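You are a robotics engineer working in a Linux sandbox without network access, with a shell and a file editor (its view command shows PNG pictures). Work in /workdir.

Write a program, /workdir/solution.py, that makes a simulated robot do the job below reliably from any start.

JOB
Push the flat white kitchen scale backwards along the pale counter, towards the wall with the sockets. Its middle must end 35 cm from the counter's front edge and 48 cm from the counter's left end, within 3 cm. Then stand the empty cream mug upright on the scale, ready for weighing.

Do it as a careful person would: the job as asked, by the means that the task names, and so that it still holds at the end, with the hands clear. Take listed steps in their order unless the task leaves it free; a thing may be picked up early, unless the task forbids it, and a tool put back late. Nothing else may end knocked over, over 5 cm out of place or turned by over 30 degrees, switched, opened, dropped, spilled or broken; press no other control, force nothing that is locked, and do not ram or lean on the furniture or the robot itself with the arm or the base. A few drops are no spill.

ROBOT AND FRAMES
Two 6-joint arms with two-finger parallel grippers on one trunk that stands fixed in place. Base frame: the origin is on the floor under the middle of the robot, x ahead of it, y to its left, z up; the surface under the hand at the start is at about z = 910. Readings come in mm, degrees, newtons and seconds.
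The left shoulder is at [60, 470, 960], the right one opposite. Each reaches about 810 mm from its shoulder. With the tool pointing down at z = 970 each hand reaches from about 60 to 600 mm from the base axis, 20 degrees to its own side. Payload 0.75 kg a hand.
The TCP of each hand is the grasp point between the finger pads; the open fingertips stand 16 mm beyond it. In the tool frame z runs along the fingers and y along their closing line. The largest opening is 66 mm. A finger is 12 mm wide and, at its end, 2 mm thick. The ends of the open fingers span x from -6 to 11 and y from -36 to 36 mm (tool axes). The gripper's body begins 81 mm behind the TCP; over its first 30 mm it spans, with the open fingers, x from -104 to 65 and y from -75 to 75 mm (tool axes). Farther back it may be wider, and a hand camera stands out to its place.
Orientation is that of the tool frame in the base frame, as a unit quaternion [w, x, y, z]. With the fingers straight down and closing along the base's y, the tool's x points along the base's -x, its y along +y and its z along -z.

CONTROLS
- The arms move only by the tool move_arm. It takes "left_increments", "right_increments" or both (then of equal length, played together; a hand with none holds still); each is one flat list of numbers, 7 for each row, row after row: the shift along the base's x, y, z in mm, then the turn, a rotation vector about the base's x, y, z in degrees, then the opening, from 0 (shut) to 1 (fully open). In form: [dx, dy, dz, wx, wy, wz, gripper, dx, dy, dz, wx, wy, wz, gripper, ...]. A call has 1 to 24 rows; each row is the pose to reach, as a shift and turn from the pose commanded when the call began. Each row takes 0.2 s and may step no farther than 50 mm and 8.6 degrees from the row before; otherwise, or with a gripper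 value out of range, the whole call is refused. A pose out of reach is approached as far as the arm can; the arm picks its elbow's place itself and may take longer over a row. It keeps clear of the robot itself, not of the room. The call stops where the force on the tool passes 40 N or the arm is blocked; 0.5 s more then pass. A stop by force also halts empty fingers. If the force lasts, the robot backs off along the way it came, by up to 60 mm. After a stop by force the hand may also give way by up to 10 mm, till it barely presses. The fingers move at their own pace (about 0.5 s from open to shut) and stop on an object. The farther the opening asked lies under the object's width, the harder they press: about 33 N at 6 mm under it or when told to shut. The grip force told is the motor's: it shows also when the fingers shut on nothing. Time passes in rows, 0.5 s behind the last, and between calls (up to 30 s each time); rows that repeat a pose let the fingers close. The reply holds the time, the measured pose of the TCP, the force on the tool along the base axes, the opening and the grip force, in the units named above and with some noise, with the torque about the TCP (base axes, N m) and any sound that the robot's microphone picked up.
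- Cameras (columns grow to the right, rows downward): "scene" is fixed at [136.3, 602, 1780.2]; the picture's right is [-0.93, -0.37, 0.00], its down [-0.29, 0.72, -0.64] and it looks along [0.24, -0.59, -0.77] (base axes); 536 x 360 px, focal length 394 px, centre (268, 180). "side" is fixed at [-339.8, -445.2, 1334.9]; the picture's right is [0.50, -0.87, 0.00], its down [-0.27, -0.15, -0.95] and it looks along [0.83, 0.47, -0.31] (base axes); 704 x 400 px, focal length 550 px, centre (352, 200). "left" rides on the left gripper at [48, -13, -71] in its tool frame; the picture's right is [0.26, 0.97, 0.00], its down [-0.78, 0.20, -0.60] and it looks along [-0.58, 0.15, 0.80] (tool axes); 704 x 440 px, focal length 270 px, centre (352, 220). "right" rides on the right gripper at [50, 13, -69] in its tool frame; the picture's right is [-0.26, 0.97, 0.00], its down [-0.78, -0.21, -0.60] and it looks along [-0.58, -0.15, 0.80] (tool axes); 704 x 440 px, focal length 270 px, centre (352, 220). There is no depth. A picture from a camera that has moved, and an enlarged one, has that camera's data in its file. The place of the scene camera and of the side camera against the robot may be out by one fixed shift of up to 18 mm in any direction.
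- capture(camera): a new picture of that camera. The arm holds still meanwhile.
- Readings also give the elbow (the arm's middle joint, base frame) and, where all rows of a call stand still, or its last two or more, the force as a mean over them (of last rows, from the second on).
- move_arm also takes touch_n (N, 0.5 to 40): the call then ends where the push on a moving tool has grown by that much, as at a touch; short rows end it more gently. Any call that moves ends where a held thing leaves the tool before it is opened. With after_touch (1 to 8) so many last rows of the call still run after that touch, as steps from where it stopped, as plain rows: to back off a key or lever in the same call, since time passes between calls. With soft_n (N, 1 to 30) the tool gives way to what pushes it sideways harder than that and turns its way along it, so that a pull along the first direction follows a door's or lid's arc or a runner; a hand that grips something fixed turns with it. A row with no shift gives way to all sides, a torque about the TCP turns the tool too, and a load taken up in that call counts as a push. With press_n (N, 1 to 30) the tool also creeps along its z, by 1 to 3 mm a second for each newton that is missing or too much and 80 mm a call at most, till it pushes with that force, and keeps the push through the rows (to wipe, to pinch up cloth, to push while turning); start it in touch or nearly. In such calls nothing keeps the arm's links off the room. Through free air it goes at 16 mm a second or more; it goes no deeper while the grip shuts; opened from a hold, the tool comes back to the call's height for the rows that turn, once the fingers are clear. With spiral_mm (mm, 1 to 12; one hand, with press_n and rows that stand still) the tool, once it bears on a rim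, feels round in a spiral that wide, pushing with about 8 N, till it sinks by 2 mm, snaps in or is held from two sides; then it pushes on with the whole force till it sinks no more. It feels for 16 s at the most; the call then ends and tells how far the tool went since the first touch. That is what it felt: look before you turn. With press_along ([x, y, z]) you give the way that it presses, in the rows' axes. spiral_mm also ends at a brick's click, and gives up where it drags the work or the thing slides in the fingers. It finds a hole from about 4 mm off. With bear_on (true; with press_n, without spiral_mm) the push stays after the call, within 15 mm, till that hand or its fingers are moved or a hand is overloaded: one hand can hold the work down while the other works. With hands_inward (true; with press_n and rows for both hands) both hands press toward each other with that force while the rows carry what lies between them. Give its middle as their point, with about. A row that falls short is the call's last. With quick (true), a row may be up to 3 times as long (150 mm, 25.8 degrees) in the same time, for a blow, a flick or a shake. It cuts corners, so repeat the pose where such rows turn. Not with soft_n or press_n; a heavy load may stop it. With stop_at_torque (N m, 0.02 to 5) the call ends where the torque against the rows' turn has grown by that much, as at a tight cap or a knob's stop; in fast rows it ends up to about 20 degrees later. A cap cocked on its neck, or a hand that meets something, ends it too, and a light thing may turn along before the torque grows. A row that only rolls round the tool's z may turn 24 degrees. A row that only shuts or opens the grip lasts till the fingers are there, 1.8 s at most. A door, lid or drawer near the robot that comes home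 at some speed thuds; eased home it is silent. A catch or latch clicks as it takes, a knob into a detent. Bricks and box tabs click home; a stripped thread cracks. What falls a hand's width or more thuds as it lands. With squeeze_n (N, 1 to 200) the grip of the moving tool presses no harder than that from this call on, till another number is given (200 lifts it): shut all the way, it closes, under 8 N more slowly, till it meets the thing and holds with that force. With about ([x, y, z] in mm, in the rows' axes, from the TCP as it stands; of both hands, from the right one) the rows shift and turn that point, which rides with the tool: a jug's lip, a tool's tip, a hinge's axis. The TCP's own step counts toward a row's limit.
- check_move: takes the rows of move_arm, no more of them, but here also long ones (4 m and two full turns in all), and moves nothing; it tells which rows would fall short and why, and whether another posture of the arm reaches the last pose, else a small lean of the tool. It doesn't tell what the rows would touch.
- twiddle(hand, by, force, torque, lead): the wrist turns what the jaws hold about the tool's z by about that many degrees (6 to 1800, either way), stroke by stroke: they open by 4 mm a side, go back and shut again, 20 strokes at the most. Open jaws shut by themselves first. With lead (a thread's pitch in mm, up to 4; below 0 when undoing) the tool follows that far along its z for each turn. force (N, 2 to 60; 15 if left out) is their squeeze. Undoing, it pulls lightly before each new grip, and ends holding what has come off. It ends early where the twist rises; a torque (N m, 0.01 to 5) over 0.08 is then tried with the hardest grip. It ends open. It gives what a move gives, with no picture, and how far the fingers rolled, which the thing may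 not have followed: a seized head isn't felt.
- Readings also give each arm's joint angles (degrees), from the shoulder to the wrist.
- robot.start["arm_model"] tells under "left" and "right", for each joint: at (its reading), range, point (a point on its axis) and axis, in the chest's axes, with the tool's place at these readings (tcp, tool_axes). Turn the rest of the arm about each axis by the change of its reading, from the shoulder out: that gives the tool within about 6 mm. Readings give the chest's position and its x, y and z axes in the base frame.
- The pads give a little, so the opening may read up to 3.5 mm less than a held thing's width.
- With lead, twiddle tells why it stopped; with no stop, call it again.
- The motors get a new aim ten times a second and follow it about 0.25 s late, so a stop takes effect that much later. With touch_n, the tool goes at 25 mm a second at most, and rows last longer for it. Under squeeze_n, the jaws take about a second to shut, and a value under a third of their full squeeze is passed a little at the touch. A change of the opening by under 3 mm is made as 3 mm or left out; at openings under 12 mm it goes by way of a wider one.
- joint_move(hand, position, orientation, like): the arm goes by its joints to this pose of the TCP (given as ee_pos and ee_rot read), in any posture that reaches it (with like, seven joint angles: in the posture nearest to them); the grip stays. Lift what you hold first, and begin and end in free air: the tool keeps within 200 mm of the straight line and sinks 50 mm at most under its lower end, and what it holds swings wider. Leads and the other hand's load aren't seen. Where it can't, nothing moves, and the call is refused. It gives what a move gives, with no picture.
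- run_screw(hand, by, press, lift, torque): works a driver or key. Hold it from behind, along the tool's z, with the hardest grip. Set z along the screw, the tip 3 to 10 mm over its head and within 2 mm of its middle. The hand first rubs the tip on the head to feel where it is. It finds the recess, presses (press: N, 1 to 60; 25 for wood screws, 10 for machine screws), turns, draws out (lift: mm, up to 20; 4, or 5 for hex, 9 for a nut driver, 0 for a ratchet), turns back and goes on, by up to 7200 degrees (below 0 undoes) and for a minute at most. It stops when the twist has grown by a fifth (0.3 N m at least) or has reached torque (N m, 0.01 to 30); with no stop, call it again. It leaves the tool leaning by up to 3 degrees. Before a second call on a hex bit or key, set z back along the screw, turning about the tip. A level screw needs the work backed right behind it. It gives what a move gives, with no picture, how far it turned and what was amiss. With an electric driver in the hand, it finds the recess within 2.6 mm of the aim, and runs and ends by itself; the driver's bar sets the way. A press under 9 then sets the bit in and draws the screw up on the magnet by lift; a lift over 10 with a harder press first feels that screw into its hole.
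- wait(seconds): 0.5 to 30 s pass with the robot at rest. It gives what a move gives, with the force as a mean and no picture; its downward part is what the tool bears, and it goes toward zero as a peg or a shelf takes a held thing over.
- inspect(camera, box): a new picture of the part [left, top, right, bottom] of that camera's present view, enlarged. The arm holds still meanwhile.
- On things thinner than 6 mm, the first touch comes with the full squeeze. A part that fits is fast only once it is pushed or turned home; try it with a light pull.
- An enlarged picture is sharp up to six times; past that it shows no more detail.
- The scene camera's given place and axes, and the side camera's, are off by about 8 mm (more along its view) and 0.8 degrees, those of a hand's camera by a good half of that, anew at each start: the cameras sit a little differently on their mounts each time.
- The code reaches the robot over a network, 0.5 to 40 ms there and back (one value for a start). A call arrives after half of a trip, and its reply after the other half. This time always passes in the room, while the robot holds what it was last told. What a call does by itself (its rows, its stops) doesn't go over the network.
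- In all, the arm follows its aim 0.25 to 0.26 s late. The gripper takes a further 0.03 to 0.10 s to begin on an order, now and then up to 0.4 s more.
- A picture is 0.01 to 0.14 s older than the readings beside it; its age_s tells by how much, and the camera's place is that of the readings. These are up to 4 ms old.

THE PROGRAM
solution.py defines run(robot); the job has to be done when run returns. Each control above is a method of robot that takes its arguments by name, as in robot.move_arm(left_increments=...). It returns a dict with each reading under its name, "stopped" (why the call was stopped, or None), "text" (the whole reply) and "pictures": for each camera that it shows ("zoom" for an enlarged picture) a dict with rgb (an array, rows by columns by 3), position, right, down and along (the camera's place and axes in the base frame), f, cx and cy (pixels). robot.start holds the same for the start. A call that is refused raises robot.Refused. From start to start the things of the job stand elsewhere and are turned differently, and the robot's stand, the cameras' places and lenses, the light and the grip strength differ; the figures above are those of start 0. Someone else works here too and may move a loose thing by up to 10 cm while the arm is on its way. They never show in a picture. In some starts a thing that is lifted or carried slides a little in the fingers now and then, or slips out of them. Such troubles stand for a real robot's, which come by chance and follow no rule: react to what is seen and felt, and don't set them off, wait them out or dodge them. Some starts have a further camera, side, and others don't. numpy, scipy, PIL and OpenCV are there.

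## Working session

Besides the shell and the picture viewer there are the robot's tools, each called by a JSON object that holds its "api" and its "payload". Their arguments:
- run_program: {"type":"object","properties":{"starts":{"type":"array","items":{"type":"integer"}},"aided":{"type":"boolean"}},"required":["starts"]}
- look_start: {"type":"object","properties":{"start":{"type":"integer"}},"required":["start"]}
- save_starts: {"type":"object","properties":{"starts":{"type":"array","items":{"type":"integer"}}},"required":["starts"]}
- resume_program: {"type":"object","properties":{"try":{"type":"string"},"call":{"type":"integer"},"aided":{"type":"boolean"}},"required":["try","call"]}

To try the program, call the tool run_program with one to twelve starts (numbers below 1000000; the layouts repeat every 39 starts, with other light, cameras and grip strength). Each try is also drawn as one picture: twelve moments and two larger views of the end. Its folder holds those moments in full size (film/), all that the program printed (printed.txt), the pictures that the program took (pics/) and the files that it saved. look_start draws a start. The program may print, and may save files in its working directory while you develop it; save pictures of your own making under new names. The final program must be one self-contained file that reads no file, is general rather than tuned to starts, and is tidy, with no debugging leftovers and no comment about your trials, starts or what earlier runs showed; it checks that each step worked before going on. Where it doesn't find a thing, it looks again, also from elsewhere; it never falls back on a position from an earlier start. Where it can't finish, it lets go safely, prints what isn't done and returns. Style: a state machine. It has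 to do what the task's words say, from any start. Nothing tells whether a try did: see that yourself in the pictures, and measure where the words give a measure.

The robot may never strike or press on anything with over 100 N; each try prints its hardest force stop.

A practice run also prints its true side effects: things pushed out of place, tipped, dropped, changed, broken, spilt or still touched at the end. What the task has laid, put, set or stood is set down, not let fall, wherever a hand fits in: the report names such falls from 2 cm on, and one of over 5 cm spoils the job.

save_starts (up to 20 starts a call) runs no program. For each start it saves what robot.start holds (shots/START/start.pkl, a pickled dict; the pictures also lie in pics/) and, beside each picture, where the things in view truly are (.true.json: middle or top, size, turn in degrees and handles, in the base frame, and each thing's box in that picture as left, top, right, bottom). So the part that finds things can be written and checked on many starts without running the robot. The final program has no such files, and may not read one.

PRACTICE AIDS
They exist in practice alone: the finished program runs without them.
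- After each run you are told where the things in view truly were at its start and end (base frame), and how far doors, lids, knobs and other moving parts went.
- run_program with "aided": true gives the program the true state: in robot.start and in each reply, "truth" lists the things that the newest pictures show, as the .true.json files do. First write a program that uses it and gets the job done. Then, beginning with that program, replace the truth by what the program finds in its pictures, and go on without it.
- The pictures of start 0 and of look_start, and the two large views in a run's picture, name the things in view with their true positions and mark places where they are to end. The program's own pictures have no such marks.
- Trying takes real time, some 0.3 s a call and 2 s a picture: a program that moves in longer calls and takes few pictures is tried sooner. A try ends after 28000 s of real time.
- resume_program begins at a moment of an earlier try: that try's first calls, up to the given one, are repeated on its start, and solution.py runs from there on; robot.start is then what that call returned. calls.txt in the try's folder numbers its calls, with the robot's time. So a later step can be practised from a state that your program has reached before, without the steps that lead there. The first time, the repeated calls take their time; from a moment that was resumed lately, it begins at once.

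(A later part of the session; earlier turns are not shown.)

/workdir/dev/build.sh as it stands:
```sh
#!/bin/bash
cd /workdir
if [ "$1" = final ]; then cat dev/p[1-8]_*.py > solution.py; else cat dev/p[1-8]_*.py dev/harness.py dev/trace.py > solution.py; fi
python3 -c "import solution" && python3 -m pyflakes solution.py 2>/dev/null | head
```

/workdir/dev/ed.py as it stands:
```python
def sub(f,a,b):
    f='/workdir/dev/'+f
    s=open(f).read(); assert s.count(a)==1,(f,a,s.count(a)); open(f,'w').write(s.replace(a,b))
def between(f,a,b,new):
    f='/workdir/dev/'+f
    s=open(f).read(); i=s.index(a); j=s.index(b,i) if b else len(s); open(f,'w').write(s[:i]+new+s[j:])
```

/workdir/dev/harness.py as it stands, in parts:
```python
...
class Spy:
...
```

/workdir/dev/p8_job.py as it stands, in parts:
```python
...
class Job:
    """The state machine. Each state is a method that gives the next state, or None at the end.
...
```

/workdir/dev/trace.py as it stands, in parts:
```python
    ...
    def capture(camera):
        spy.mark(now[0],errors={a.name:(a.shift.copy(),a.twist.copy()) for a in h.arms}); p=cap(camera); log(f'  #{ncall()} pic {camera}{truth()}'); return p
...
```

```bash
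cd /workdir && sed -n '/#22 /,$p' runs/023_start95/trace.txt | cut -c1-210 | head -120
```

```text
  #22 mv r at[441.7 -40.7 931. ] err[0.5 0.1 0.2] F[-2.1 -1.2  5.8] w66.0  
  #23 mv r at[440.3 -40.1 957.9] err[ 1.8  0.8 -1.6] F[-0.5 -0.9 -8.4] w66.0  
#23 42s SHOVE |TS[559.  47.]0 d[ 4.5 -5.4]-0.3 TM[301.5 230.5] z910.0 t0 d[5.5 0.4]0
  #24 mv r at[428.9 -48.2 973.1] err[-1.8  0.3 -0.4] F[11.9 14.7 -2.7] w66.0  
  #25 pic right |TS[559.  47.]0 d[ 4.5 -5.4]-0.3 TM[301.5 230.5] z910.0 t0 d[5.5 0.4]0
    drift [-6.7 -4.2]
  #26 mv r at[436.3 -43.5 947.6] err[ 1.7 -1.1  2.1] F[1.5 3.7 5.9] w66.0  
  #27 pic right |TS[559.  47.]0 d[-1.5 -9.2]-0.3 TM[301.5 230.5] z910.0 t0 d[5.5 0.4]0
    drift [-2.2 -0.6]
  #28 mv r at[440.7 -31.9 935.1] err[-0.5  2.6  1.6] F[-10.  -12.    1.6] w66.0  
  #29 mv r at[452.2 -26.  929.6] err[ 1.1 -1.3 -1.9] F[-10.3 -15.4  -0.5] w66.0  
  #30 pic right |TS[559.  47.]0 d[-3.  -9.5]-0.3 TM[301.5 230.5] z910.0 t0 d[5.5 0.4]0
    drift [-5.  -0.6]
  #31 mv r at[470.4 -16.8 927.8] err[-3.3 -0.2 -3.7] F[-14.3 -16.7  -1.2] w66.0  
  #32 pic right |TS[569.  50.]0 d[ 6.1 -5.7]-0.3 TM[301.5 230.5] z910.0 t0 d[5.5 0.4]0
    drift [-14.   -4.8]
  #33 mv r at[488.  -12.3 930. ] err[ 0.3 -0.7 -1.5] F[-14.7 -16.6  -3.1] w66.0  
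  #34 pic right |TS[587.  54.]0 d[-8.8 -8.6]-0.3 TM[301.5 230.5] z910.0 t0 d[5.5 0.4]0
    drift [9.6 2.2]
  #35 mv r at[510.7  -3.8 928.8] err[ 0.4 -0.2 -2.7] F[-16.3 -17.9  -3.1] w66.0  
  #36 pic right |TS[610.  62.]0 d[-9.  -8.5]-0.3 TM[301.5 230.5] z910.0 t0 d[5.5 0.4]0
    drift [4.3 0.9]
  #37 mv r at[532.4   3.8 930.9] err[-0.5 -0.6 -0.6] F[-19.1 -19.   -2.7] w66.0  
  #38 pic right |TS[633.  68.]-1 d[-10.3  -6.8]0.7 TM[301.5 230.5] z910.0 t0 d[5.5 0.4]0
    drift [12.5  4.2]
  #39 mv r at[513.6  -6.  954.7] err[2.4 1.8 1.2] F[17.5 18.4 -1.5] w66.0  
  #40 mv r at[494.6 -23.8 979.4] err[-2.4 -1.9 -0.1] F[ 2.4  0.5 -6.5] w66.0  
#40 55s SURVEY |TS[633.  68.]-1 d[-10.3  -6.8]0.7 TM[301.5 230.5] z910.0 t0 d[5.5 0.4]0
  #44 pic left |TS[633.  68.]-1 d[-10.3  -6.8]0.7 TM[301.5 230.5] z910.0 t0 d[5.5 0.4]0
    trust l dP[ 0.   0.  -2.2] dA[-1.6  3.1  0. ] tw[-1.6  3.1  0. ] tcp[ 0.   0.  -2.2] calTrue
    trust l dP[0.  0.  1.8] dA[-0.   0.3  2.2] tw[-1.6  3.3  2.2] tcp[ 0.   0.  -0.4] calTrue
#44 66s FIND_MUG |TS[633.  68.]-1 d[ 6.3 -3.3]0.7 TM[301.5 230.5] z910.0 t0 d[ 2.5 -1.8]0
#44 66s CHOOSE miss[-7.8  3.1] others[array([482.5, 447.7])] lit89 |TS[633.  68.]-1 d[ 6.3 -3.3]0.7 TM[301.5 230.5] z910.0 t0 d[ 2.5 -1.8]0
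#44 66s PICK_UP left s1 t45 h30 turn-48 to[623.7  75.6]1023.0 |TS[633.  68.]-1 d[ 6.3 -3.3]0.7 TM[301.5 230.5] z910.0 t0 d[ 2.5 -1.8]0
  #45 mv l at[ 265.1  205.4 1069.6] err[-3.2  3.8 -6.1] F[ 0.3 -2.   6.6] w66.0  
  #46 mv l at[ 268.9  201.8 1070.6] err[0.6 0.2 0.5] F[-5.3 10.4 -4. ] w66.0  
  #47 pic left |TS[633.  68.]-1 d[ 6.3 -3.3]0.7 TM[301.5 230.5] z910.0 t0 d[ 2.5 -1.8]0
    trust l dP[ 0.   0.  -4.6] dA[-1.8 -0.3 -0. ] tw[-1.8 -0.3 -0. ] tcp[ 0.   0.  -4.6] calTrue
  #48 mv l at[ 280.4  251.3 1042.1] err[-0.1  1.4  0.6] F[  3.8 -13.2   1. ] w66.0  
  #49 pic left |TS[633.  68.]-1 d[ 6.3 -3.3]0.7 TM[393.4 260.2] z910.0 t0 d[-92.4 -41.2]-1
  #50 mv l at[288.3 257.1 998.1] err[-0.9  2.2 -1.4] F[-0.4 -2.2  5.7] w66.0  
  !! Setback("the fingers missed the mug's wall")
#51 85s RECOVER |TS[633.  68.]-1 d[ 6.3 -3.3]0.7 TM[393.4 260.2] z910.0 t0 d[-92.4 -41.2]-1
#53 88s FIND_MUG |TS[633.  68.]-1 d[ 6.3 -3.3]0.7 TM[393.4 260.2] z910.0 t0 d[-92.4 -41.2]-1
  #56 pic left |TS[633.  68.]-1 d[ 6.3 -3.3]0.7 TM[393.4 260.2] z910.0 t0 d[-92.4 -41.2]-1
#56 95s CHOOSE miss[-7.8  3.1] others[array([509.5, 433.3])] lit89 |TS[633.  68.]-1 d[ 6.3 -3.3]0.7 TM[393.4 260.2] z910.0 t0 d[ 24.6 -15.9]2
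#56 95s PICK_UP left s1 t48 h30 turn-48 to[623.7  75.6]1023.0 |TS[633.  68.]-1 d[ 6.3 -3.3]0.7 TM[393.4 260.2] z910.0 t0 d[ 24.6 -15.9]2
  #57 mv l at[ 355.   216.2 1064.2] err[ -4.9   4.9 -10.3] F[-0.8  1.9  2.8] w66.0  
  #58 mv l at[ 360.4  209.6 1074.5] err[ 0.5 -1.7  2.1] F[-5.7 12.4 -5.1] w66.0  
  #59 pic left |TS[633.  68.]-1 d[ 6.3 -3.3]0.7 TM[393.4 260.2] z910.0 t0 d[ 24.6 -15.9]2
    trust l dP[ 0.  0. -5.] dA[-1.7 -0.   0. ] tw[-1.7 -0.   0. ] tcp[ 0.  0. -5.] calTrue
  #60 mv l at[ 371.4  282.4 1042.3] err[-1.2  3.6  0.8] F[  7.7 -12.9   2.6] w66.0  
  #61 pic left |TS[633.  68.]-1 d[ 6.3 -3.3]0.7 TM[393.4 260.2] z910.0 t0 d[  0.2 -12. ]2
    trust l dP[ 0.   0.  -0.6] dA[-2.3 -0.   0. ] tw[-4. -0.  0.] tcp[ 0.   0.  -5.6] calTrue
  #62 mv l at[377.5 285.9 998.8] err[ 0.6  1.2 -0.8] F[-0.9 -3.2  5.6] w66.0  
#63 113s CARRY |TS[633.  68.]-1 d[ 6.3 -3.3]0.7 TM[394.6 263.7] z910.0 t0 d[ -6.5 -15.2]-3
  #64 mv l at[ 376.3  282.1 1026. ] err[-0.6 -2.6 -3.6] F[  1.    1.1 -12.3] w6.2  
  #65 mv l at[ 377.5  287.4 1029.7] err[0.6 2.7 0.1] F[  2.   -3.5 -10.5] w6.2  
  #66 pic left |TS[633.  68.]-1 d[ 6.3 -3.3]0.7 TM[398.9 268.9] z936.0 t5 d[-10.7 -20.4]-9
  !! Setback('the mug slipped out')
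#67 117s RECOVER |TS[633.  68.]-1 d[ 6.3 -3.3]0.7 TM[417.6 254.9] z910.0 t0 d[  6.3 -30.3]-12
#69 121s FIND_MUG |TS[633.  68.]-1 d[ 6.3 -3.3]0.7 TM[417.6 254.9] z910.0 t0 d[  6.3 -30.3]-12
  #71 pic left |TS[633.  68.]-1 d[ 6.3 -3.3]0.7 TM[417.6 254.9] z910.0 t0 d[  6.3 -30.3]-12
#71 127s CHOOSE miss[-7.8  3.1] others[array([508. , 427.4])] lit89 |TS[633.  68.]-1 d[ 6.3 -3.3]0.7 TM[417.6 254.9] z910.0 t0 d[ 21.4 -15. ]-3
#71 127s PICK_UP left s1 t48 h42 turn-60 to[623.7  75.6]1023.0 |TS[633.  68.]-1 d[ 6.3 -3.3]0.7 TM[417.6 254.9] z910.0 t0 d[ 21.4 -15. ]-3
  #72 mv l at[ 394.1  209.3 1068.9] err[-2.5 -0.7 -5.9] F[ 2.  -1.3  6. ] w65.7  
  #73 mv l at[ 396.8  209.8 1069.9] err[ 0.2 -0.2 -0.2] F[-8.6 12.5 -5.6] w65.7  
  #74 pic left |TS[633.  68.]-1 d[ 6.3 -3.3]0.7 TM[417.6 254.9] z910.0 t0 d[ 21.4 -15. ]-3
    trust l dP[ 0.   0.  -5.1] dA[-1.4  0.5  0. ] tw[-1.4  0.5  0. ] tcp[ 0.   0.  -5.1] calTrue
  #75 mv l at[ 392.1  271.7 1042.2] err[0.2 1.8 0.7] F[  8.3 -13.9   2.2] w65.7  
  #76 pic left |TS[633.  68.]-1 d[ 6.3 -3.3]0.7 TM[417.6 254.9] z910.0 t0 d[  1.1 -10.6]-3
    trust l dP[ 0.   0.  -0.2] dA[-2.3 -0.4 -0. ] tw[-3.7  0.1 -0. ] tcp[ 0.   0.  -5.3] calTrue
  #77 mv l at[394.  275.2 998.6] err[-0.3  1.3 -1. ] F[ 1.3 -2.9  5.9] w65.7  
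#78 144s CARRY |TS[633.  68.]-1 d[ 6.3 -3.3]0.7 TM[416.6 254.9] z910.0 t1 d[ -3.7 -14.1]-3
  #79 mv l at[ 393.9  270.2 1027.4] err[-0.4 -3.7 -2.2] F[  0.8   0.7 -12.2] w5.9  
  #80 mv l at[ 394.1  275.9 1029. ] err[-0.2  2.  -0.6] F[  8.7 -14.5  -0.5] w5.9  
  #81 pic left |TS[633.  68.]-1 d[ 6.3 -3.3]0.7 TM[422.1 262.3] z934.0 t6 d[ -9.2 -21.5]-11
  #82 mv l at[ 446.2  246.6 1033.6] err[0.7 0.4 0.1] F[-11.5  10.8  -5.4] w5.3  
  #83 pic left |TS[633.  68.]-1 d[ 6.3 -3.3]0.7 TM[471.9 229.9] z935.0 t8 d[-29.7  -9.6]0
  #84 mv l at[ 497.5  216.4 1055.3] err[ 0.3 -0.6 -0.7] F[-13.6  10.6  -6.4] w5.3  
  #85 pic left |TS[633.  68.]-1 d[ 6.3 -3.3]0.7 TM[517.7 194.8] z956.0 t7 d[-31.6  -5.3]13
  #86 mv l at[ 548.2  184.7 1054.3] err[ 0.3  0.1 -3. ] F[-14.5  12.5  -7.3] w5.3  
  #87 pic left |TS[633.  68.]-1 d[ 6.3 -3.3]0.7 TM[561.1 160. ] z955.0 t6 d[-31.4  -1.8]25
  #88 mv l at[ 594.5  150.  1052.4] err[-1.2  2.8 -2.3] F[-17.9  13.7  -8.9] w5.3  
  #89 pic left |TS[633.  68.]-1 d[ 6.3 -3.3]0.7 TM[600.1 122.6] z954.0 t5 d[-29.9   0.6]37
  #90 mv l at[ 640.6  107.6 1038.4] err[-2.4 -0.7 -2.7] F[-27.4  19.7 -12.1] w5.3  
#90 154s SET_DOWN |TS[633.  68.]-1 d[ 6.3 -3.3]0.7 TM[636.9  79.6] z941.0 t4 d[-26.6   7.9]50
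  #91 mv l at[ 643.9  107.6 1025.7] err[ 0.9 -0.7 -3.9] F[ 6.1 -4.9  3.7] w5.3  
  #92 mv l at[ 643.8  108.8 1024.2] err[0.8 0.5 2.6] F[ 28.6 -22.7   5.1] w5.3  
  #93 mv l at[ 644.9  109.1 1024.7] err[ 1.9  0.8 11.1] F[12.4 -9.6 -0.6] w5.3  
  #94 mv l at[ 645.6  109.7 1025.4] err[0.7 0.6 0.7] F[11.8 -9.2 -3.4] w5.3  
  #96 mv l at[ 635.6  111.7 1086.2] err[-0.1 -1.6 11.3] F[ 8.1 -6.6 -3.3] w66.0  
#96 162s SURVEY |TS[633.  68.]-1 d[ 6.3 -3.3]0.7 TM[649.   79.2] z928.0 t0 d[-25.3  -3.6]-13
  #100 pic left |TS[633.  68.]-1 d[ 6.3 -3.3]0.7 TM[649.   79.2] z928.0 t0 d[-25.3  -3.6]-13
    trust l dP[0.  0.  0.9] dA[-2.3 -0.7 -0. ] tw[-2.3 -0.7 -0. ] tcp[0.  0.  0.9] calTrue
  #102 pic left |TS[633.  68.]-1 d[  4.7 -10.4]-0.8 TM[649.   79.2] z928.0 t0 d[ 26.  -23.4]None
    trust l dP[0.  0.  0.4] dA[-1.4 -0.4 -0. ] tw[-1.4 -0.4 -0. ] tcp[0.  0.  0.4] calTrue
  #104 pic left |TS[633.  68.]-1 d[ 41.5 -14.9]-1.4 TM[649.   79.2] z928.0 t0 d[ 40.9 -29.2]None
    trust l dP[-0.   0.  -3.8] dA[-1.3  2.8 -0. ] tw[-1.3  2.8 -0. ] tcp[-0.   0.  -3.8] calTrue
    trust l dP[0.  0.  2.6] dA[ 0.4 -0.   0.6] tw[-0.8  2.7  0.6] tcp[ 0.   0.  -1.2] calTrue
#104 180s FIND_MUG |TS[633.  68.]-1 d[10.  -5.7]0.1 TM[649.   79.2] z928.0 t0 d[ 9.  -7.9]None
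#104 180s CHOOSE miss[-5.6  3.3] others[array([485.5, 445.3])] lit467 |TS[633.  68.]-1 d[10.  -5.7]0.1 TM[649.   79.2] z928.0 t0 d[ 9.  -7.9]None
#105 187s END |TS[633.  68.]-1 d[10.  -5.7]0.1 TM[649.   79.2] z928.0 t0 d[ 9.  -7.9]None
```

{"api": "resume_program", "payload": {"try": "022_start95", "call": 22, "aided": true}}

```text
start 95: the program crashed; ended at 50 s after 0 calls; force stops 0; side effects: none; picture: runs/024_start95/film.png
truly, at the start (base frame, mm): kitchen scale middle [559.0, 47.0, 919.0], turned -90.0 degrees; tea counter worktop top [579.0, -200.0, 910.0], turned -90.0 degrees; mug middle [318.0, 221.0, 957.0], turned -30.0 degrees; teaspoon middle [370.0, -250.0, 917.0], turned 90.0 degrees; kitchen scale tare button middle [473.0, -8.0, 929.0], slid to -0.0 (shut 0.0, open 2.0); mug middle [478.0, 468.0, 957.0], turned 90.0 degrees; kettle switch middle [573.0, 333.0, 948.0], turned to 0.0 degrees (shut 0.0, open 14.0); electric cooking pot heat dial middle [553.0, -260.0, 962.0], turned to 210.0 degrees (shut 210.0, open 0.0); kettle lid middle [671.0, 385.0, 1125.0], turned to -0.0 degrees (shut 0.0, open 82.0); top tea counter drawer middle [516.0, 238.0, 787.0], slid to 0.0 (shut 0.0, open 475.0); kettle middle [670.0, 357.0, 1024.0], turned -90.0 degrees; dial middle [380.0, -420.0, 958.0], turned to 0.0 degrees (shut 0.0, open 355.0); kitchen timer middle [380.0, -420.0, 927.0], turned -90.0 degrees; kettle base middle [670.0, 388.0, 921.0], turned -90.0 degrees; electric cooking pot lid middle [683.0, -260.0, 1125.0], turned -90.0 degrees
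truly, at the end (base frame, mm): kitchen scale middle [647.0, 25.0, 919.0], turned -92.0 degrees; tea counter worktop top [579.0, -200.0, 910.0], turned -90.0 degrees; mug middle [318.0, 221.0, 957.0], turned -30.0 degrees; dial middle [380.0, -420.0, 958.0], turned to 0.0 degrees (shut 0.0, open 355.0); kitchen timer middle [380.0, -420.0, 927.0], turned -90.0 degrees; kettle lid middle [671.0, 385.0, 1125.0], turned to -0.0 degrees (shut 0.0, open 82.0); teaspoon middle [370.0, -250.0, 917.0], turned 90.0 degrees; induction plate heat dial middle [429.0, -760.0, 947.0], turned to 210.0 degrees (shut 210.0, open 0.0); electric cooking pot heat dial middle [553.0, -260.0, 962.0], turned to 210.0 degrees (shut 210.0, open 0.0); mug middle [478.0, 468.0, 957.0], turned 90.0 degrees; kettle switch middle [573.0, 333.0, 948.0], turned to 0.0 degrees (shut 0.0, open 14.0); kettle middle [670.0, 357.0, 1024.0], turned -90.0 degrees; induction plate middle [605.0, -680.0, 942.0], turned -90.0 degrees
truly, parts that move: kitchen scale tare button slides from 0 (shut) to 2 (open) mm: -0 at the start, -0 to -0 on the way, -0 at the end; kettle switch turns from 0 (shut) to 14 (open) degrees: 0 at the start, 0 to 0 on the way, 0 at the end; electric cooking pot heat dial turns from 210 (shut) to 0 (open) degrees: 210 at the start, 210 to 210 on the way, 210 at the end; kettle lid turns from 0 (shut) to 82 (open) degrees: -0 at the start, -0 to -0 on the way, -0 at the end; top tea counter drawer slides from 0 (shut) to 475 (open) mm: 0 at the start, 0 to 0 on the way, 0 at the end; dial turns from 0 (shut) to 355 (open) degrees: 0 at the start, 0 to 0 on the way, 0 at the end; induction plate heat dial turns from 210 (shut) to 0 (open) degrees: 210 at the start, 210 to 210 on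 the way, 210 at the end
Traceback (most recent call last):
  File "solution.py", line 1860, in run
    spy=Spy(robot); job=Job(spy); T=spy.truth; out=open('trace.txt','w')
                        ~~~^^^^^
  File "solution.py", line 1481, in __init__
    self.hands = Hands(robot)
                 ~~~~~^^^^^^^
  File "solution.py", line 1371, in __init__
    self.arms = self.left, self.right = Arm("left", robot.start), Arm("right", robot.start)
                                                                  ~~~^^^^^^^^^^^^^^^^^^^^^^
  File "solution.py", line 746, in __init__
    camera = View.of(start["pictures"][name])
                     ~~~~~~~~~~~~~~~~~^^^^^^
KeyError: 'right'
```

```bash
cd /workdir && python - <<'E'
import sys; sys.path.insert(0,'/workdir/dev')
from ed import *
sub('trace.py',"    spy=Spy(robot); job=Job(spy)","""    for c in ('left','right','scene'):
        if c not in robot.start.setdefault('pictures',{}): robot.start['pictures'][c]=robot.capture(camera=c)['pictures'][c]
    spy=Spy(robot); job=Job(spy)""")
E
dev/build.sh
```

```text
(no output)
```

{"api": "resume_program", "payload": {"try": "022_start95", "call": 22, "aided": true}}

```text
start 95: the program ran to its end; ended at 1050 s after 578 calls; force stops 0; side effects: mug tipped; picture: runs/025_start95/film.png
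truly, at the start (base frame, mm): kitchen scale middle [559.0, 47.0, 919.0], turned -90.0 degrees; tea counter worktop top [579.0, -200.0, 910.0], turned -90.0 degrees; mug middle [318.0, 221.0, 957.0], turned -30.0 degrees; teaspoon middle [370.0, -250.0, 917.0], turned 90.0 degrees; kitchen scale tare button middle [473.0, -8.0, 929.0], slid to -0.0 (shut 0.0, open 2.0); mug middle [478.0, 468.0, 957.0], turned 90.0 degrees; kettle switch middle [573.0, 333.0, 948.0], turned to 0.0 degrees (shut 0.0, open 14.0); electric cooking pot heat dial middle [553.0, -260.0, 962.0], turned to 210.0 degrees (shut 210.0, open 0.0); kettle lid middle [671.0, 385.0, 1125.0], turned to -0.0 degrees (shut 0.0, open 82.0); top tea counter drawer middle [516.0, 238.0, 787.0], slid to 0.0 (shut 0.0, open 475.0); kettle middle [670.0, 357.0, 1024.0], turned -90.0 degrees; dial middle [380.0, -420.0, 958.0], turned to 0.0 degrees (shut 0.0, open 355.0); kitchen timer middle [380.0, -420.0, 927.0], turned -90.0 degrees; kettle base middle [670.0, 388.0, 921.0], turned -90.0 degrees; electric cooking pot lid middle [683.0, -260.0, 1125.0], turned -90.0 degrees
truly, at the end (base frame, mm): kitchen scale middle [642.0, 31.0, 919.0], turned -94.0 degrees; tea counter worktop top [579.0, -200.0, 910.0], turned -90.0 degrees; mug middle [341.0, 187.0, 941.0], turned 7.0 degrees; dial middle [380.0, -420.0, 958.0], turned to 0.0 degrees (shut 0.0, open 355.0); kitchen timer middle [380.0, -420.0, 927.0], turned -90.0 degrees; mug middle [478.0, 468.0, 957.0], turned 90.0 degrees; teaspoon middle [370.0, -250.0, 917.0], turned 90.0 degrees; induction plate heat dial middle [429.0, -760.0, 947.0], turned to 210.0 degrees (shut 210.0, open 0.0); kettle switch middle [573.0, 333.0, 948.0],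 turned to 0.0 degrees (shut 0.0, open 14.0); electric cooking pot heat dial middle [553.0, -260.0, 962.0], turned to 210.0 degrees (shut 210.0, open 0.0); kettle lid middle [671.0, 385.0, 1125.0], turned to -0.0 degrees (shut 0.0, open 82.0); induction plate middle [605.0, -680.0, 942.0], turned -90.0 degrees; kettle middle [670.0, 357.0, 1024.0], turned -90.0 degrees
truly, parts that move: kitchen scale tare button slides from 0 (shut) to 2 (open) mm: -0 at the start, -0 to -0 on the way, -0 at the end; kettle switch turns from 0 (shut) to 14 (open) degrees: 0 at the start, 0 to 0 on the way, 0 at the end; electric cooking pot heat dial turns from 210 (shut) to 0 (open) degrees: 210 at the start, 210 to 210 on the way, 210 at the end; kettle lid turns from 0 (shut) to 82 (open) degrees: -0 at the start, -0 to -0 on the way, -0 at the end; top tea counter drawer slides from 0 (shut) to 475 (open) mm: 0 at the start, 0 to 0 on the way, 0 at the end; dial turns from 0 (shut) to 355 (open) degrees: 0 at the start, 0 to 0 on the way, 0 at the end; induction plate heat dial turns from 210 (shut) to 0 (open) degrees: 210 at the start, 210 to 210 on the way, 210 at the end; second tea counter drawer slides from 0 (shut) to 475 (open) mm: 0 at the start, 0 to 0 on the way, 0 at the end
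carry: the mug slipped out
find_mug: the cream mug isn't to be seen standing
find_mug: the cream mug isn't to be seen standing
find_mug: the cream mug isn't to be seen standing
find_mug: the cream mug isn't to be seen standing
find_mug: the cream mug isn't to be seen standing
find_mug: the cream mug isn't to be seen standing
pick_up: the mug doesn't show from close by
pick_up: the mug doesn't show from close by
find_mug: the cream mug isn't to be seen standing
find_mug: the cream mug isn't to be seen standing
find_mug: the cream mug isn't to be seen standing
pick_up: the mug doesn't show from close by
Not done: the scale is 46 mm from its place; the mug isn't on the scale
```

```bash
cd /workdir && grep -n "^#" runs/025_start95/trace.txt | cut -c1-190 | head -90
```

```text
1:#0 50s SEARCH |TS[647.  25.]-2 TM[301.5 230.5] z910.0 t0
5:#3 54s SURVEY |TS[647.  25.]-2 d[-11.5 -15.8]-2.9 TM[301.5 230.5] z910.0 t0
11:#7 62s FIND_MUG |TS[647.  25.]-2 d[ 0.5 -6.3]0.2 TM[301.5 230.5] z910.0 t0 d[-3.5 -5.3]3
12:#7 62s CHOOSE miss[-24.1  50.3] others[array([476.5, 447.2])] lit117 |TS[647.  25.]-2 d[ 0.5 -6.3]0.2 TM[301.5 230.5] z910.0 t0 d[-3.5 -5.3]3
13:#7 62s PUSH left hold-30 tilt42 len56 top0 Drag |TS[647.  25.]-2 d[ 0.5 -6.3]0.2 TM[301.5 230.5] z910.0 t0 d[-3.5 -5.3]3
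21:#12 72s FEEL_HEIGHT |TS[647.  25.]-2 d[-6.7  1.3]0.2 TM[301.5 230.5] z910.0 t0 d[-3.5 -5.3]3
30:#19 79s DRAG |TS[647.  25.]-2 d[-6.7  1.3]0.2 TM[301.5 230.5] z910.0 t0 d[-3.5 -5.3]3
40:#28 88s SURVEY |TS[646.  26.]-2 d[-32.8  48.4]0.2 TM[301.5 230.5] z910.0 t0 d[-3.5 -5.3]3
44:#32 97s FIND_MUG |TS[646.  26.]-2 d[ 5.4 -4. ]-0.2 TM[301.5 230.5] z910.0 t0 d[-3.5 -5.3]3
46:#34 101s CHOOSE miss[-22.1  47.6] others[array([481. , 448.4])] lit0 |TS[646.  26.]-2 d[ 5.4 -4. ]-0.2 TM[301.5 230.5] z910.0 t0 d[  2.5 -16.5]0
47:#34 101s PUSH left hold-30 tilt42 len52 top0 Drag |TS[646.  26.]-2 d[ 5.4 -4. ]-0.2 TM[301.5 230.5] z910.0 t0 d[  2.5 -16.5]0
55:#39 111s FEEL_HEIGHT |TS[646.  26.]-2 d[-3.1 -8.4]-0.2 TM[301.5 230.5] z910.0 t0 d[  2.5 -16.5]0
64:#46 117s DRAG |TS[646.  26.]-2 d[-3.1 -8.4]-0.2 TM[301.5 230.5] z910.0 t0 d[  2.5 -16.5]0
74:#55 126s SURVEY |TS[646.  27.]-2 d[-27.4  37.4]-0.2 TM[301.5 230.5] z910.0 t0 d[  2.5 -16.5]0
78:#59 135s FIND_MUG |TS[646.  27.]-2 d[ 5.4 -4.9]-0.2 TM[301.5 230.5] z910.0 t0 d[ 1.  -1.8]0
79:#59 135s CHOOSE miss[-22.2  47.2] others[array([481. , 449.2])] lit89 |TS[646.  27.]-2 d[ 5.4 -4.9]-0.2 TM[301.5 230.5] z910.0 t0 d[ 1.  -1.8]0
80:#59 135s PUSH left hold-30 tilt42 len52 top0 Drag |TS[646.  27.]-2 d[ 5.4 -4.9]-0.2 TM[301.5 230.5] z910.0 t0 d[ 1.  -1.8]0
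88:#65 148s FEEL_HEIGHT |TS[646.  27.]-2 d[-3.8 -9.4]-0.2 TM[301.5 230.5] z910.0 t0 d[ 1.  -1.8]0
97:#72 154s DRAG |TS[646.  27.]-2 d[-3.8 -9.4]-0.2 TM[301.5 230.5] z910.0 t0 d[ 1.  -1.8]0
107:#81 163s SURVEY |TS[646.  27.]-2 d[-29.5  35.9]-0.2 TM[301.5 230.5] z910.0 t0 d[ 1.  -1.8]0
111:#85 172s FIND_MUG |TS[646.  27.]-2 d[ 5.5 -6.2]-0.7 TM[301.5 230.5] z910.0 t0 d[ 2.5 -4.1]0
112:#85 172s CHOOSE miss[-22.3  48. ] others[array([481. , 449.9])] lit92 |TS[646.  27.]-2 d[ 5.5 -6.2]-0.7 TM[301.5 230.5] z910.0 t0 d[ 2.5 -4.1]0
113:#85 172s PUSH left hold-30 tilt42 len53 top0 Drag |TS[646.  27.]-2 d[ 5.5 -6.2]-0.7 TM[301.5 230.5] z910.0 t0 d[ 2.5 -4.1]0
121:#91 185s FEEL_HEIGHT |TS[646.  27.]-2 d[-3.4 -8.9]-0.7 TM[301.5 230.5] z910.0 t0 d[ 2.5 -4.1]0
130:#98 192s DRAG |TS[646.  27.]-2 d[-3.4 -8.9]-0.7 TM[301.5 230.5] z910.0 t0 d[ 2.5 -4.1]0
140:#107 200s SURVEY |TS[645.  27.]-2 d[-26.5  36.6]-0.7 TM[301.5 230.5] z910.0 t0 d[ 2.5 -4.1]0
144:#111 210s FIND_MUG |TS[645.  27.]-2 d[ 6.4 -3.8]-1.8 TM[301.5 230.5] z910.0 t0 d[ 2.5 -0.9]0
145:#111 210s CHOOSE miss[-21.9  50.6] others[array([484. , 453.1])] lit90 |TS[645.  27.]-2 d[ 6.4 -3.8]-1.8 TM[301.5 230.5] z910.0 t0 d[ 2.5 -0.9]0
146:#111 210s PUSH left hold-30 tilt42 len55 top0 Drag |TS[645.  27.]-2 d[ 6.4 -3.8]-1.8 TM[301.5 230.5] z910.0 t0 d[ 2.5 -0.9]0
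154:#117 222s FEEL_HEIGHT |TS[645.  27.]-2 d[ -3.9 -10.9]-1.8 TM[301.5 230.5] z910.0 t0 d[ 2.5 -0.9]0
163:#124 229s DRAG |TS[645.  27.]-2 d[ -3.9 -10.9]-1.8 TM[301.5 230.5] z910.0 t0 d[ 2.5 -0.9]0
173:#133 237s SURVEY |TS[645.  28.]-3 d[-26.5  36.6]-0.8 TM[301.5 230.5] z910.0 t0 d[ 2.5 -0.9]0
177:#137 247s FIND_MUG |TS[645.  28.]-3 d[ 5.3 -4. ]-0.1 TM[301.5 230.5] z910.0 t0 d[ 2.5 -2.1]0
178:#137 247s CHOOSE miss[-20.8  47.1] others[array([482.5, 451.9])] lit88 |TS[645.  28.]-3 d[ 5.3 -4. ]-0.1 TM[301.5 230.5] z910.0 t0 d[ 2.5 -2.1]0
179:#137 247s PUSH left hold-30 tilt42 len51 top0 Drag |TS[645.  28.]-3 d[ 5.3 -4. ]-0.1 TM[301.5 230.5] z910.0 t0 d[ 2.5 -2.1]0
187:#143 259s FEEL_HEIGHT |TS[645.  28.]-3 d[-2.9 -8.9]-0.1 TM[301.5 230.5] z910.0 t0 d[ 2.5 -2.1]0
196:#150 265s DRAG |TS[645.  28.]-3 d[-2.9 -8.9]-0.1 TM[301.5 230.5] z910.0 t0 d[ 2.5 -2.1]0
206:#159 274s SURVEY |TS[645.  28.]-3 d[-25.8  35.8]-0.1 TM[301.5 230.5] z910.0 t0 d[ 2.5 -2.1]0
210:#163 284s FIND_MUG |TS[645.  28.]-3 d[ 6.2 -6.8]-0.1 TM[301.5 230.5] z910.0 t0 d[ 2.5 -4.9]0
211:#163 284s CHOOSE miss[-21.6  46.8] others[array([482.5, 449.1])] lit82 |TS[645.  28.]-3 d[ 6.2 -6.8]-0.1 TM[301.5 230.5] z910.0 t0 d[ 2.5 -4.9]0
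212:#163 284s PUSH left hold-30 tilt42 len52 top0 Drag |TS[645.  28.]-3 d[ 6.2 -6.8]-0.1 TM[301.5 230.5] z910.0 t0 d[ 2.5 -4.9]0
220:#169 296s FEEL_HEIGHT |TS[645.  28.]-3 d[-4.1 -9.9]-0.1 TM[301.5 230.5] z910.0 t0 d[ 2.5 -4.9]0
229:#176 302s DRAG |TS[645.  28.]-3 d[-4.1 -9.9]-0.1 TM[301.5 230.5] z910.0 t0 d[ 2.5 -4.9]0
239:#185 311s SURVEY |TS[644.  28.]-3 d[-25.1  35.9]-0.1 TM[301.5 230.5] z910.0 t0 d[ 2.5 -4.9]0
243:#189 320s FIND_MUG |TS[644.  28.]-3 d[ 6.4 -4.1]-1.6 TM[301.5 230.5] z910.0 t0 d[ 2.5 -4.9]0
245:#191 324s CHOOSE miss[-21.   50.4] others[array([482.5, 454. ])] lit0 |TS[644.  28.]-3 d[ 6.4 -4.1]-1.6 TM[301.5 230.5] z910.0 t0 d[  4.  -13.8]0
246:#191 324s PUSH left hold-15 tilt42 len55 top0 Drag |TS[644.  28.]-3 d[ 6.4 -4.1]-1.6 TM[301.5 230.5] z910.0 t0 d[  4.  -13.8]0
254:#196 334s FEEL_HEIGHT |TS[644.  28.]-3 d[ -2.1 -11. ]-1.6 TM[301.5 230.5] z910.0 t0 d[  4.  -13.8]0
263:#203 340s DRAG |TS[644.  28.]-3 d[ -2.1 -11. ]-1.6 TM[301.5 230.5] z910.0 t0 d[  4.  -13.8]0
273:#212 348s SURVEY |TS[644.  29.]-3 d[-22.4  39.3]-1.6 TM[301.5 230.5] z910.0 t0 d[  4.  -13.8]0
277:#216 358s FIND_MUG |TS[644.  29.]-3 d[ 6.7 -4.8]-1.1 TM[301.5 230.5] z910.0 t0 d[ 2.5 -1.1]3
278:#216 358s CHOOSE miss[-20.6  48. ] others[array([484. , 451.4])] lit85 |TS[644.  29.]-3 d[ 6.7 -4.8]-1.1 TM[301.5 230.5] z910.0 t0 d[ 2.5 -1.1]3
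279:#216 358s PUSH left hold-30 tilt42 len52 top0 Drag |TS[644.  29.]-3 d[ 6.7 -4.8]-1.1 TM[301.5 230.5] z910.0 t0 d[ 2.5 -1.1]3
287:#222 370s FEEL_HEIGHT |TS[644.  29.]-3 d[ -3.7 -11.1]-1.1 TM[301.5 230.5] z910.0 t0 d[ 2.5 -1.1]3
296:#229 377s DRAG |TS[644.  29.]-3 d[ -3.7 -11.1]-1.1 TM[301.5 230.5] z910.0 t0 d[ 2.5 -1.1]3
306:#238 386s SURVEY |TS[644.  29.]-3 d[-23.7  35.6]-1.1 TM[301.5 230.5] z910.0 t0 d[ 2.5 -1.1]3
310:#242 395s FIND_MUG |TS[644.  29.]-3 d[ 5.7 -4.6]-0.7 TM[301.5 230.5] z910.0 t0 d[ 2.5 -1.8]3
311:#242 395s CHOOSE miss[-20.6  46.9] others[array([482.5, 452.2])] lit80 |TS[644.  29.]-3 d[ 5.7 -4.6]-0.7 TM[301.5 230.5] z910.0 t0 d[ 2.5 -1.8]3
312:#242 395s PUSH left hold-30 tilt42 len51 top0 Drag |TS[644.  29.]-3 d[ 5.7 -4.6]-0.7 TM[301.5 230.5] z910.0 t0 d[ 2.5 -1.8]3
320:#248 408s FEEL_HEIGHT |TS[644.  29.]-3 d[-3.6 -9.9]-0.7 TM[301.5 230.5] z910.0 t0 d[ 2.5 -1.8]3
329:#255 414s DRAG |TS[644.  29.]-3 d[-3.6 -9.9]-0.7 TM[301.5 230.5] z910.0 t0 d[ 2.5 -1.8]3
339:#264 423s SURVEY |TS[644.  29.]-3 d[-26.   36.2]-0.7 TM[301.5 230.5] z910.0 t0 d[ 2.5 -1.8]3
343:#268 432s FIND_MUG |TS[644.  29.]-3 d[ 5.5 -5.1]-0.6 TM[301.5 230.5] z910.0 t0 d[ 2.5 -3.1]3
344:#268 432s CHOOSE miss[-20.   45.1] others[array([482.5, 449.4])] lit83 |TS[644.  29.]-3 d[ 5.5 -5.1]-0.6 TM[301.5 230.5] z910.0 t0 d[ 2.5 -3.1]3
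345:#268 432s PUSH left hold-30 tilt42 len49 top0 Drag |TS[644.  29.]-3 d[ 5.5 -5.1]-0.6 TM[301.5 230.5] z910.0 t0 d[ 2.5 -3.1]3
353:#274 445s FEEL_HEIGHT |TS[644.  29.]-3 d[-3.2 -8.5]-0.6 TM[301.5 230.5] z910.0 t0 d[ 2.5 -3.1]3
362:#281 452s DRAG |TS[644.  29.]-3 d[-3.2 -8.5]-0.6 TM[301.5 230.5] z910.0 t0 d[ 2.5 -3.1]3
372:#290 461s SURVEY |TS[643.  31.]-4 d[-24.2  33.8]0.4 TM[301.5 230.5] z910.0 t0 d[ 2.5 -3.1]3
376:#294 470s FIND_MUG |TS[643.  31.]-4 d[ 4.7 -6.9]-0.1 TM[301.5 230.5] z910.0 t0 d[ 2.5 -3.1]3
378:#296 474s CHOOSE miss[-18.9  44. ] others[array([481. , 447.9])] lit0 |TS[643.  31.]-4 d[ 4.7 -6.9]-0.1 TM[301.5 230.5] z910.0 t0 d[  4.  -17.1]0
379:#296 474s PUSH left hold-30 tilt42 len48 top0 Drag |TS[643.  31.]-4 d[ 4.7 -6.9]-0.1 TM[301.5 230.5] z910.0 t0 d[  4.  -17.1]0
387:#301 484s FEEL_HEIGHT |TS[643.  31.]-4 d[ -4.4 -10.1]-0.1 TM[301.5 230.5] z910.0 t0 d[  4.  -17.1]0
396:#308 491s DRAG |TS[643.  30.]-4 d[-4.4 -9.1]-0.1 TM[301.5 230.5] z910.0 t0 d[  4.  -17.1]0
406:#317 499s SURVEY |TS[642.  31.]-4 d[-24.1  30.6]-0.1 TM[301.5 230.5] z910.0 t0 d[  4.  -17.1]0
410:#321 509s FIND_MUG |TS[642.  31.]-4 d[ 5.8 -4.7]-0.4 TM[301.5 230.5] z910.0 t0 d[ 2.5 -2.5]0
411:#321 509s CHOOSE miss[-18.1  42.7] others[array([481., 450.])] lit79 |TS[642.  31.]-4 d[ 5.8 -4.7]-0.4 TM[301.5 230.5] z910.0 t0 d[ 2.5 -2.5]0
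412:#321 509s PICK_UP left s1 t48 h30 turn-48 to[618.6  48.3]1023.0 |TS[642.  31.]-4 d[ 5.8 -4.7]-0.4 TM[301.5 230.5] z910.0 t0 d[ 2.5 -2.5]0
420:#328 528s CARRY |TS[642.  31.]-4 d[ 5.8 -4.7]-0.4 TM[306.8 230. ] z910.0 t2 d[ -6.7 -13.8]-5
425:#332 532s RECOVER |TS[642.  31.]-4 d[ 5.8 -4.7]-0.4 TM[322.1 184.7] z879.0 t89 d[16.6 12.9]-37
426:#334 536s FIND_MUG |TS[642.  31.]-4 d[ 5.8 -4.7]-0.4 TM[322.1 184.7] z879.0 t89 d[16.6 12.9]-37
434:#349 561s RECOVER |TS[642.  31.]-4 d[ 5.8 -4.7]-0.4 TM[322.1 184.7] z879.0 t89 d[16.6 12.9]-37
435:#349 561s SURVEY |TS[642.  31.]-4 d[ 5.8 -4.7]-0.4 TM[322.1 184.7] z879.0 t89 d[16.6 12.9]-37
439:#352 566s FIND_MUG |TS[642.  31.]-4 d[ 6.5 -8.1]0.1 TM[322.1 184.7] z879.0 t89 d[16.6 12.9]-37
447:#365 588s RECOVER |TS[642.  31.]-4 d[ 6.5 -8.1]0.1 TM[322.1 184.7] z879.0 t89 d[16.6 12.9]-37
448:#365 588s SURVEY |TS[642.  31.]-4 d[ 6.5 -8.1]0.1 TM[322.1 184.7] z879.0 t89 d[16.6 12.9]-37
454:#370 599s FIND_MUG |TS[642.  31.]-4 d[ 5.6 -5. ]-0.3 TM[322.1 184.7] z879.0 t89 d[16.6 12.9]-37
462:#384 623s RECOVER |TS[642.  31.]-4 d[ 5.6 -5. ]-0.3 TM[322.1 184.7] z879.0 t89 d[16.6 12.9]-37
463:#384 623s SURVEY |TS[642.  31.]-4 d[ 5.6 -5. ]-0.3 TM[322.1 184.7] z879.0 t89 d[16.6 12.9]-37
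471:#392 643s FIND_MUG |TS[642.  31.]-4 d[ 4.1 -7.6]-0.3 TM[322.1 184.7] z879.0 t89 d[16.6 12.9]-37
479:#404 670s RECOVER |TS[642.  31.]-4 d[ 4.1 -7.6]-0.3 TM[322.1 184.7] z879.0 t89 d[16.6 12.9]-37
```

View /workdir/runs/025_start95/film.png

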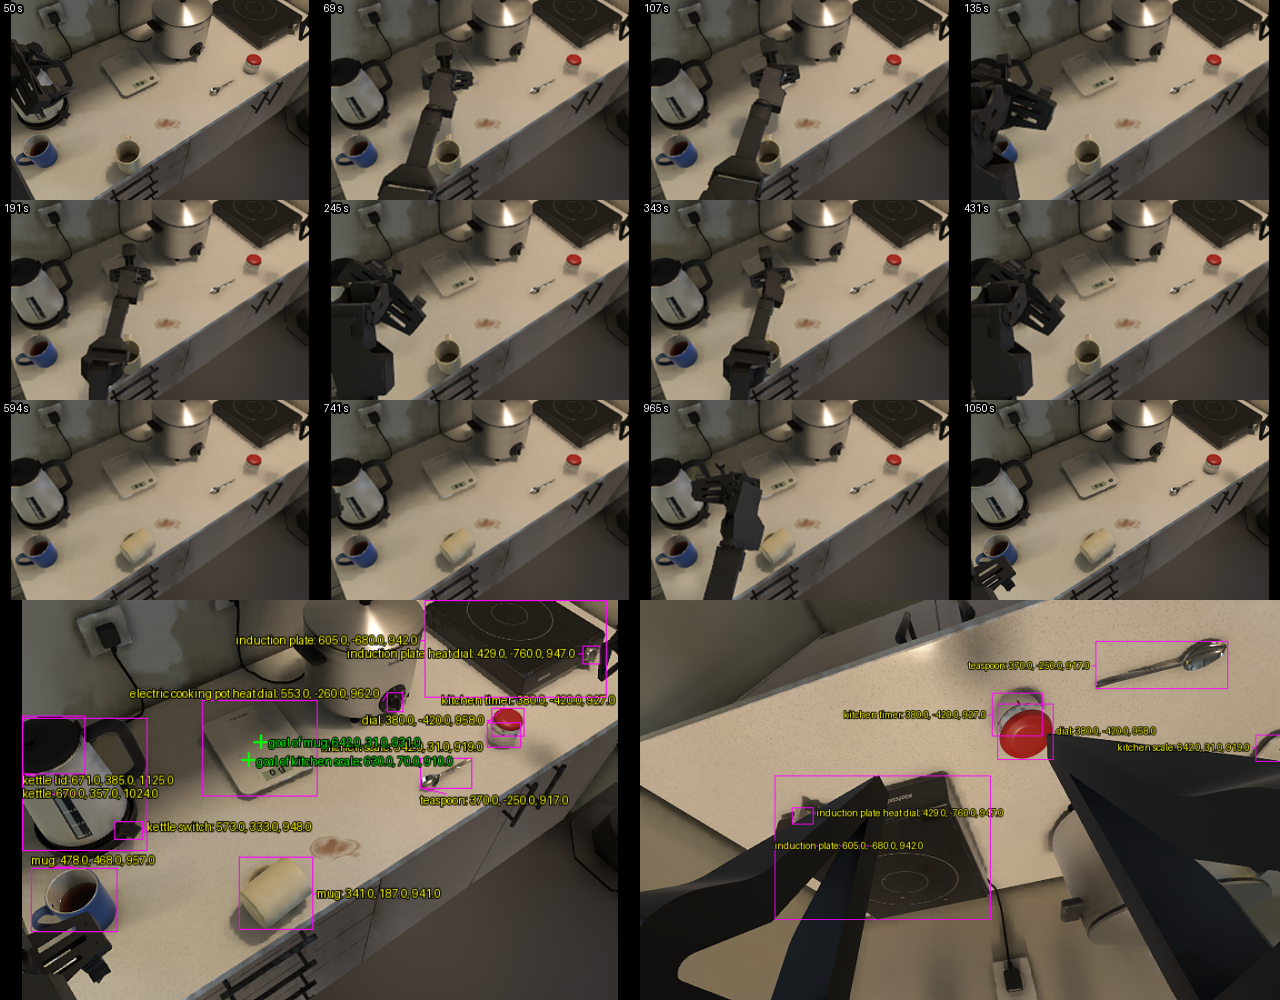

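```bash
cd /workdir && sed -n '21,40p;412,426p' runs/025_start95/trace.txt | cut -c1-200; echo; grep -h -B6 -A1 "slipped out" runs/*/trace.txt | grep -E "RECOVER" | cut -c1-150 | wc -l; for f in runs/*/trace.txt; do grep -A1 "slipped out" $f | grep RECOVER | sed "s|^|$(basename $(dirname $f)) |" | sed 's/|TS.*TM/TM/' | cut -c1-110; done
```

```text
#12 72s FEEL_HEIGHT |TS[647.  25.]-2 d[-6.7  1.3]0.2 TM[301.5 230.5] z910.0 t0 d[-3.5 -5.3]3
  #13 mv l at[596.4  41.8 968.7] err[-0.5 -0.1 -0.8] F[ 16.2 -14.6   3.3] w66.0  
  #14 pic left |TS[647.  25.]-2 d[-6.7  1.3]0.2 TM[301.5 230.5] z910.0 t0 d[-3.5 -5.3]3
    drift [0. 0.]
  #15 mv l at[597.2  42.4 957.7] err[0.3 0.5 0.2] F[ 22.8 -20.6   1.9] w66.0  
  #16 mv l at[596.2  41.5 946.8] err[-0.7 -0.4 -2.7] F[ 21.3 -18.1   3. ] w66.0  
  #17 mv l at[597.4  40.5 946.2] err[ 0.5 -1.4  4.7] F[ 12.8 -10.8  11.4] w66.0  
  #18 mv l at[597.9  39.9 946.3] err[ 1.  -2.  12.8] F[12.  -9.7 14.6] w66.0  
  #19 mv l at[597.7  39.7 946.4] err[-0.2 -0.2  0.1] F[ 14.6 -11.9   9.9] w65.7  
#19 79s DRAG |TS[647.  25.]-2 d[-6.7  1.3]0.2 TM[301.5 230.5] z910.0 t0 d[-3.5 -5.3]3
  #20 mv l at[597.1  40.1 945.6] err[ 0.2 -1.8  8.1] F[-17.   15.5  -0.7] w66.0  
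  #21 pic left |TS[647.  25.]-2 d[-6.7  1.3]0.2 TM[301.5 230.5] z910.0 t0 d[-3.5 -5.3]3
  #22 mv l at[586.6  55.1 945.6] err[-2.3 -3.6  8.1] F[ 19.4 -18.6   2.1] w66.0  
  #23 pic left |TS[647.  26.]-2 d[-6.7  0.3]0.2 TM[301.5 230.5] z910.0 t0 d[-3.5 -5.3]3
  #24 mv l at[578.4  72.3 946. ] err[-2.4 -3.2  8.5] F[ 16.8 -16.1   1.6] w66.0  
  #25 pic left |TS[646.  26.]-2 d[-5.7  0.3]0.2 TM[301.5 230.5] z910.0 t0 d[-3.5 -5.3]3
  #26 mv l at[569.8  90.  945.8] err[-3.  -2.2  8.3] F[ 15.7 -16.1   1.4] w66.0  
  #27 pic left |TS[646.  26.]-2 d[-5.7  0.3]0.2 TM[301.5 230.5] z910.0 t0 d[-3.5 -5.3]3
  #28 mv l at[568.5  88.1 991.8] err[-1.3 -1.9  1. ] F[ -0.2   1.2 -10.2] w66.0  
#28 88s SURVEY |TS[646.  26.]-2 d[-32.8  48.4]0.2 TM[301.5 230.5] z910.0 t0 d[-3.5 -5.3]3
#321 509s PICK_UP left s1 t48 h30 turn-48 to[618.6  48.3]1023.0 |TS[642.  31.]-4 d[ 5.8 -4.7]-0.4 TM[301.5 230.5] z910.0 t0 d[ 2.5 -2.5]0
  #322 mv l at[ 244.2  198.6 1070.9] err[-1.7  3.6 -3.6] F[-1.3 11.5 -5.7] w66.0  
  #323 mv l at[ 244.9  194.9 1071.9] err[-1.  -0.1 -0.5] F[-0.3 12.5 -5.2] w66.0  
  #324 pic left |TS[642.  31.]-4 d[ 5.8 -4.7]-0.4 TM[301.5 230.5] z910.0 t0 d[ 2.5 -2.5]0
    trust l dP[-0.   0.  -3.8] dA[-2.3 -0.7  0. ] tw[-2.3 -0.7  0. ] tcp[-0.   0.  -3.8] calTrue
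  #325 mv l at[ 280.8  250.4 1041.8] err[1.6 3.5 0.2] F[  2.7 -13.8   1.8] w66.0  
  #326 pic left |TS[642.  31.]-4 d[ 5.8 -4.7]-0.4 TM[301.5 230.5] z910.0 t0 d[ -1.4 -14.2]0
  #327 mv l at[287.1 253.  998.3] err[-1.7  0.6 -1.3] F[-1.8 -3.   7.1] w66.0  
#328 528s CARRY |TS[642.  31.]-4 d[ 5.8 -4.7]-0.4 TM[306.8 230. ] z910.0 t2 d[ -6.7 -13.8]-5
  #329 mv l at[ 289.   250.2 1026.7] err[ 0.2 -2.2 -2.9] F[  0.7  -0.1 -12.3] w5.9  
  #330 mv l at[ 288.3  252.6 1029.5] err[-0.5  0.2 -0.1] F[  6.7 -14.9  -3.5] w5.9  
  #331 pic left |TS[642.  31.]-4 d[ 5.8 -4.7]-0.4 TM[311.1 233.5] z935.0 t5 d[-11.  -17.2]-10
  !! Setback('the mug slipped out')
#332 532s RECOVER |TS[642.  31.]-4 d[ 5.8 -4.7]-0.4 TM[322.1 184.7] z879.0 t89 d[16.6 12.9]-37
#334 536s FIND_MUG |TS[642.  31.]-4 d[ 5.8 -4.7]-0.4 TM[322.1 184.7] z879.0 t89 d[16.6 12.9]-37

10
013_start52 #130 206s RECOVER TM[546.2  16. ] z910.0 t0 d[ -8.7 -54.6]-25
015_start80 #179 260s RECOVER TM[477.9  -9.7] z910.0 t0 d[  2.1 -21.3]-1
015_start85 #159 225s RECOVER TM[447.4  37.2] z910.0 t0 d[ 37.4 -61.3]-29
015_start86 #187 265s RECOVER TM[448.9  31.6] z910.0 t0 d[-16.5  10.1]39
021_start108 #58 96s RECOVER TM[560.2  22.6] z910.0 t0 d[-32.2   9.1]18
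021_start22 #246 534s RECOVER TM[544.2 332. ] z877.0 t41 d[-5.4 27.1]6
022_start40 #185 319s RECOVER TM[341.9 128.3] z910.0 t0 d[ -3.1 -12.8]-18
022_start40 #205 355s RECOVER TM[428.8  73. ] z910.0 t0 d[ -6.2 -17.1]-12
023_start95 #67 117s RECOVER TM[417.6 254.9] z910.0 t0 d[  6.3 -30.3]-12
025_start95 #332 532s RECOVER TM[322.1 184.7] z879.0 t89 d[16.6 12.9]-37
```

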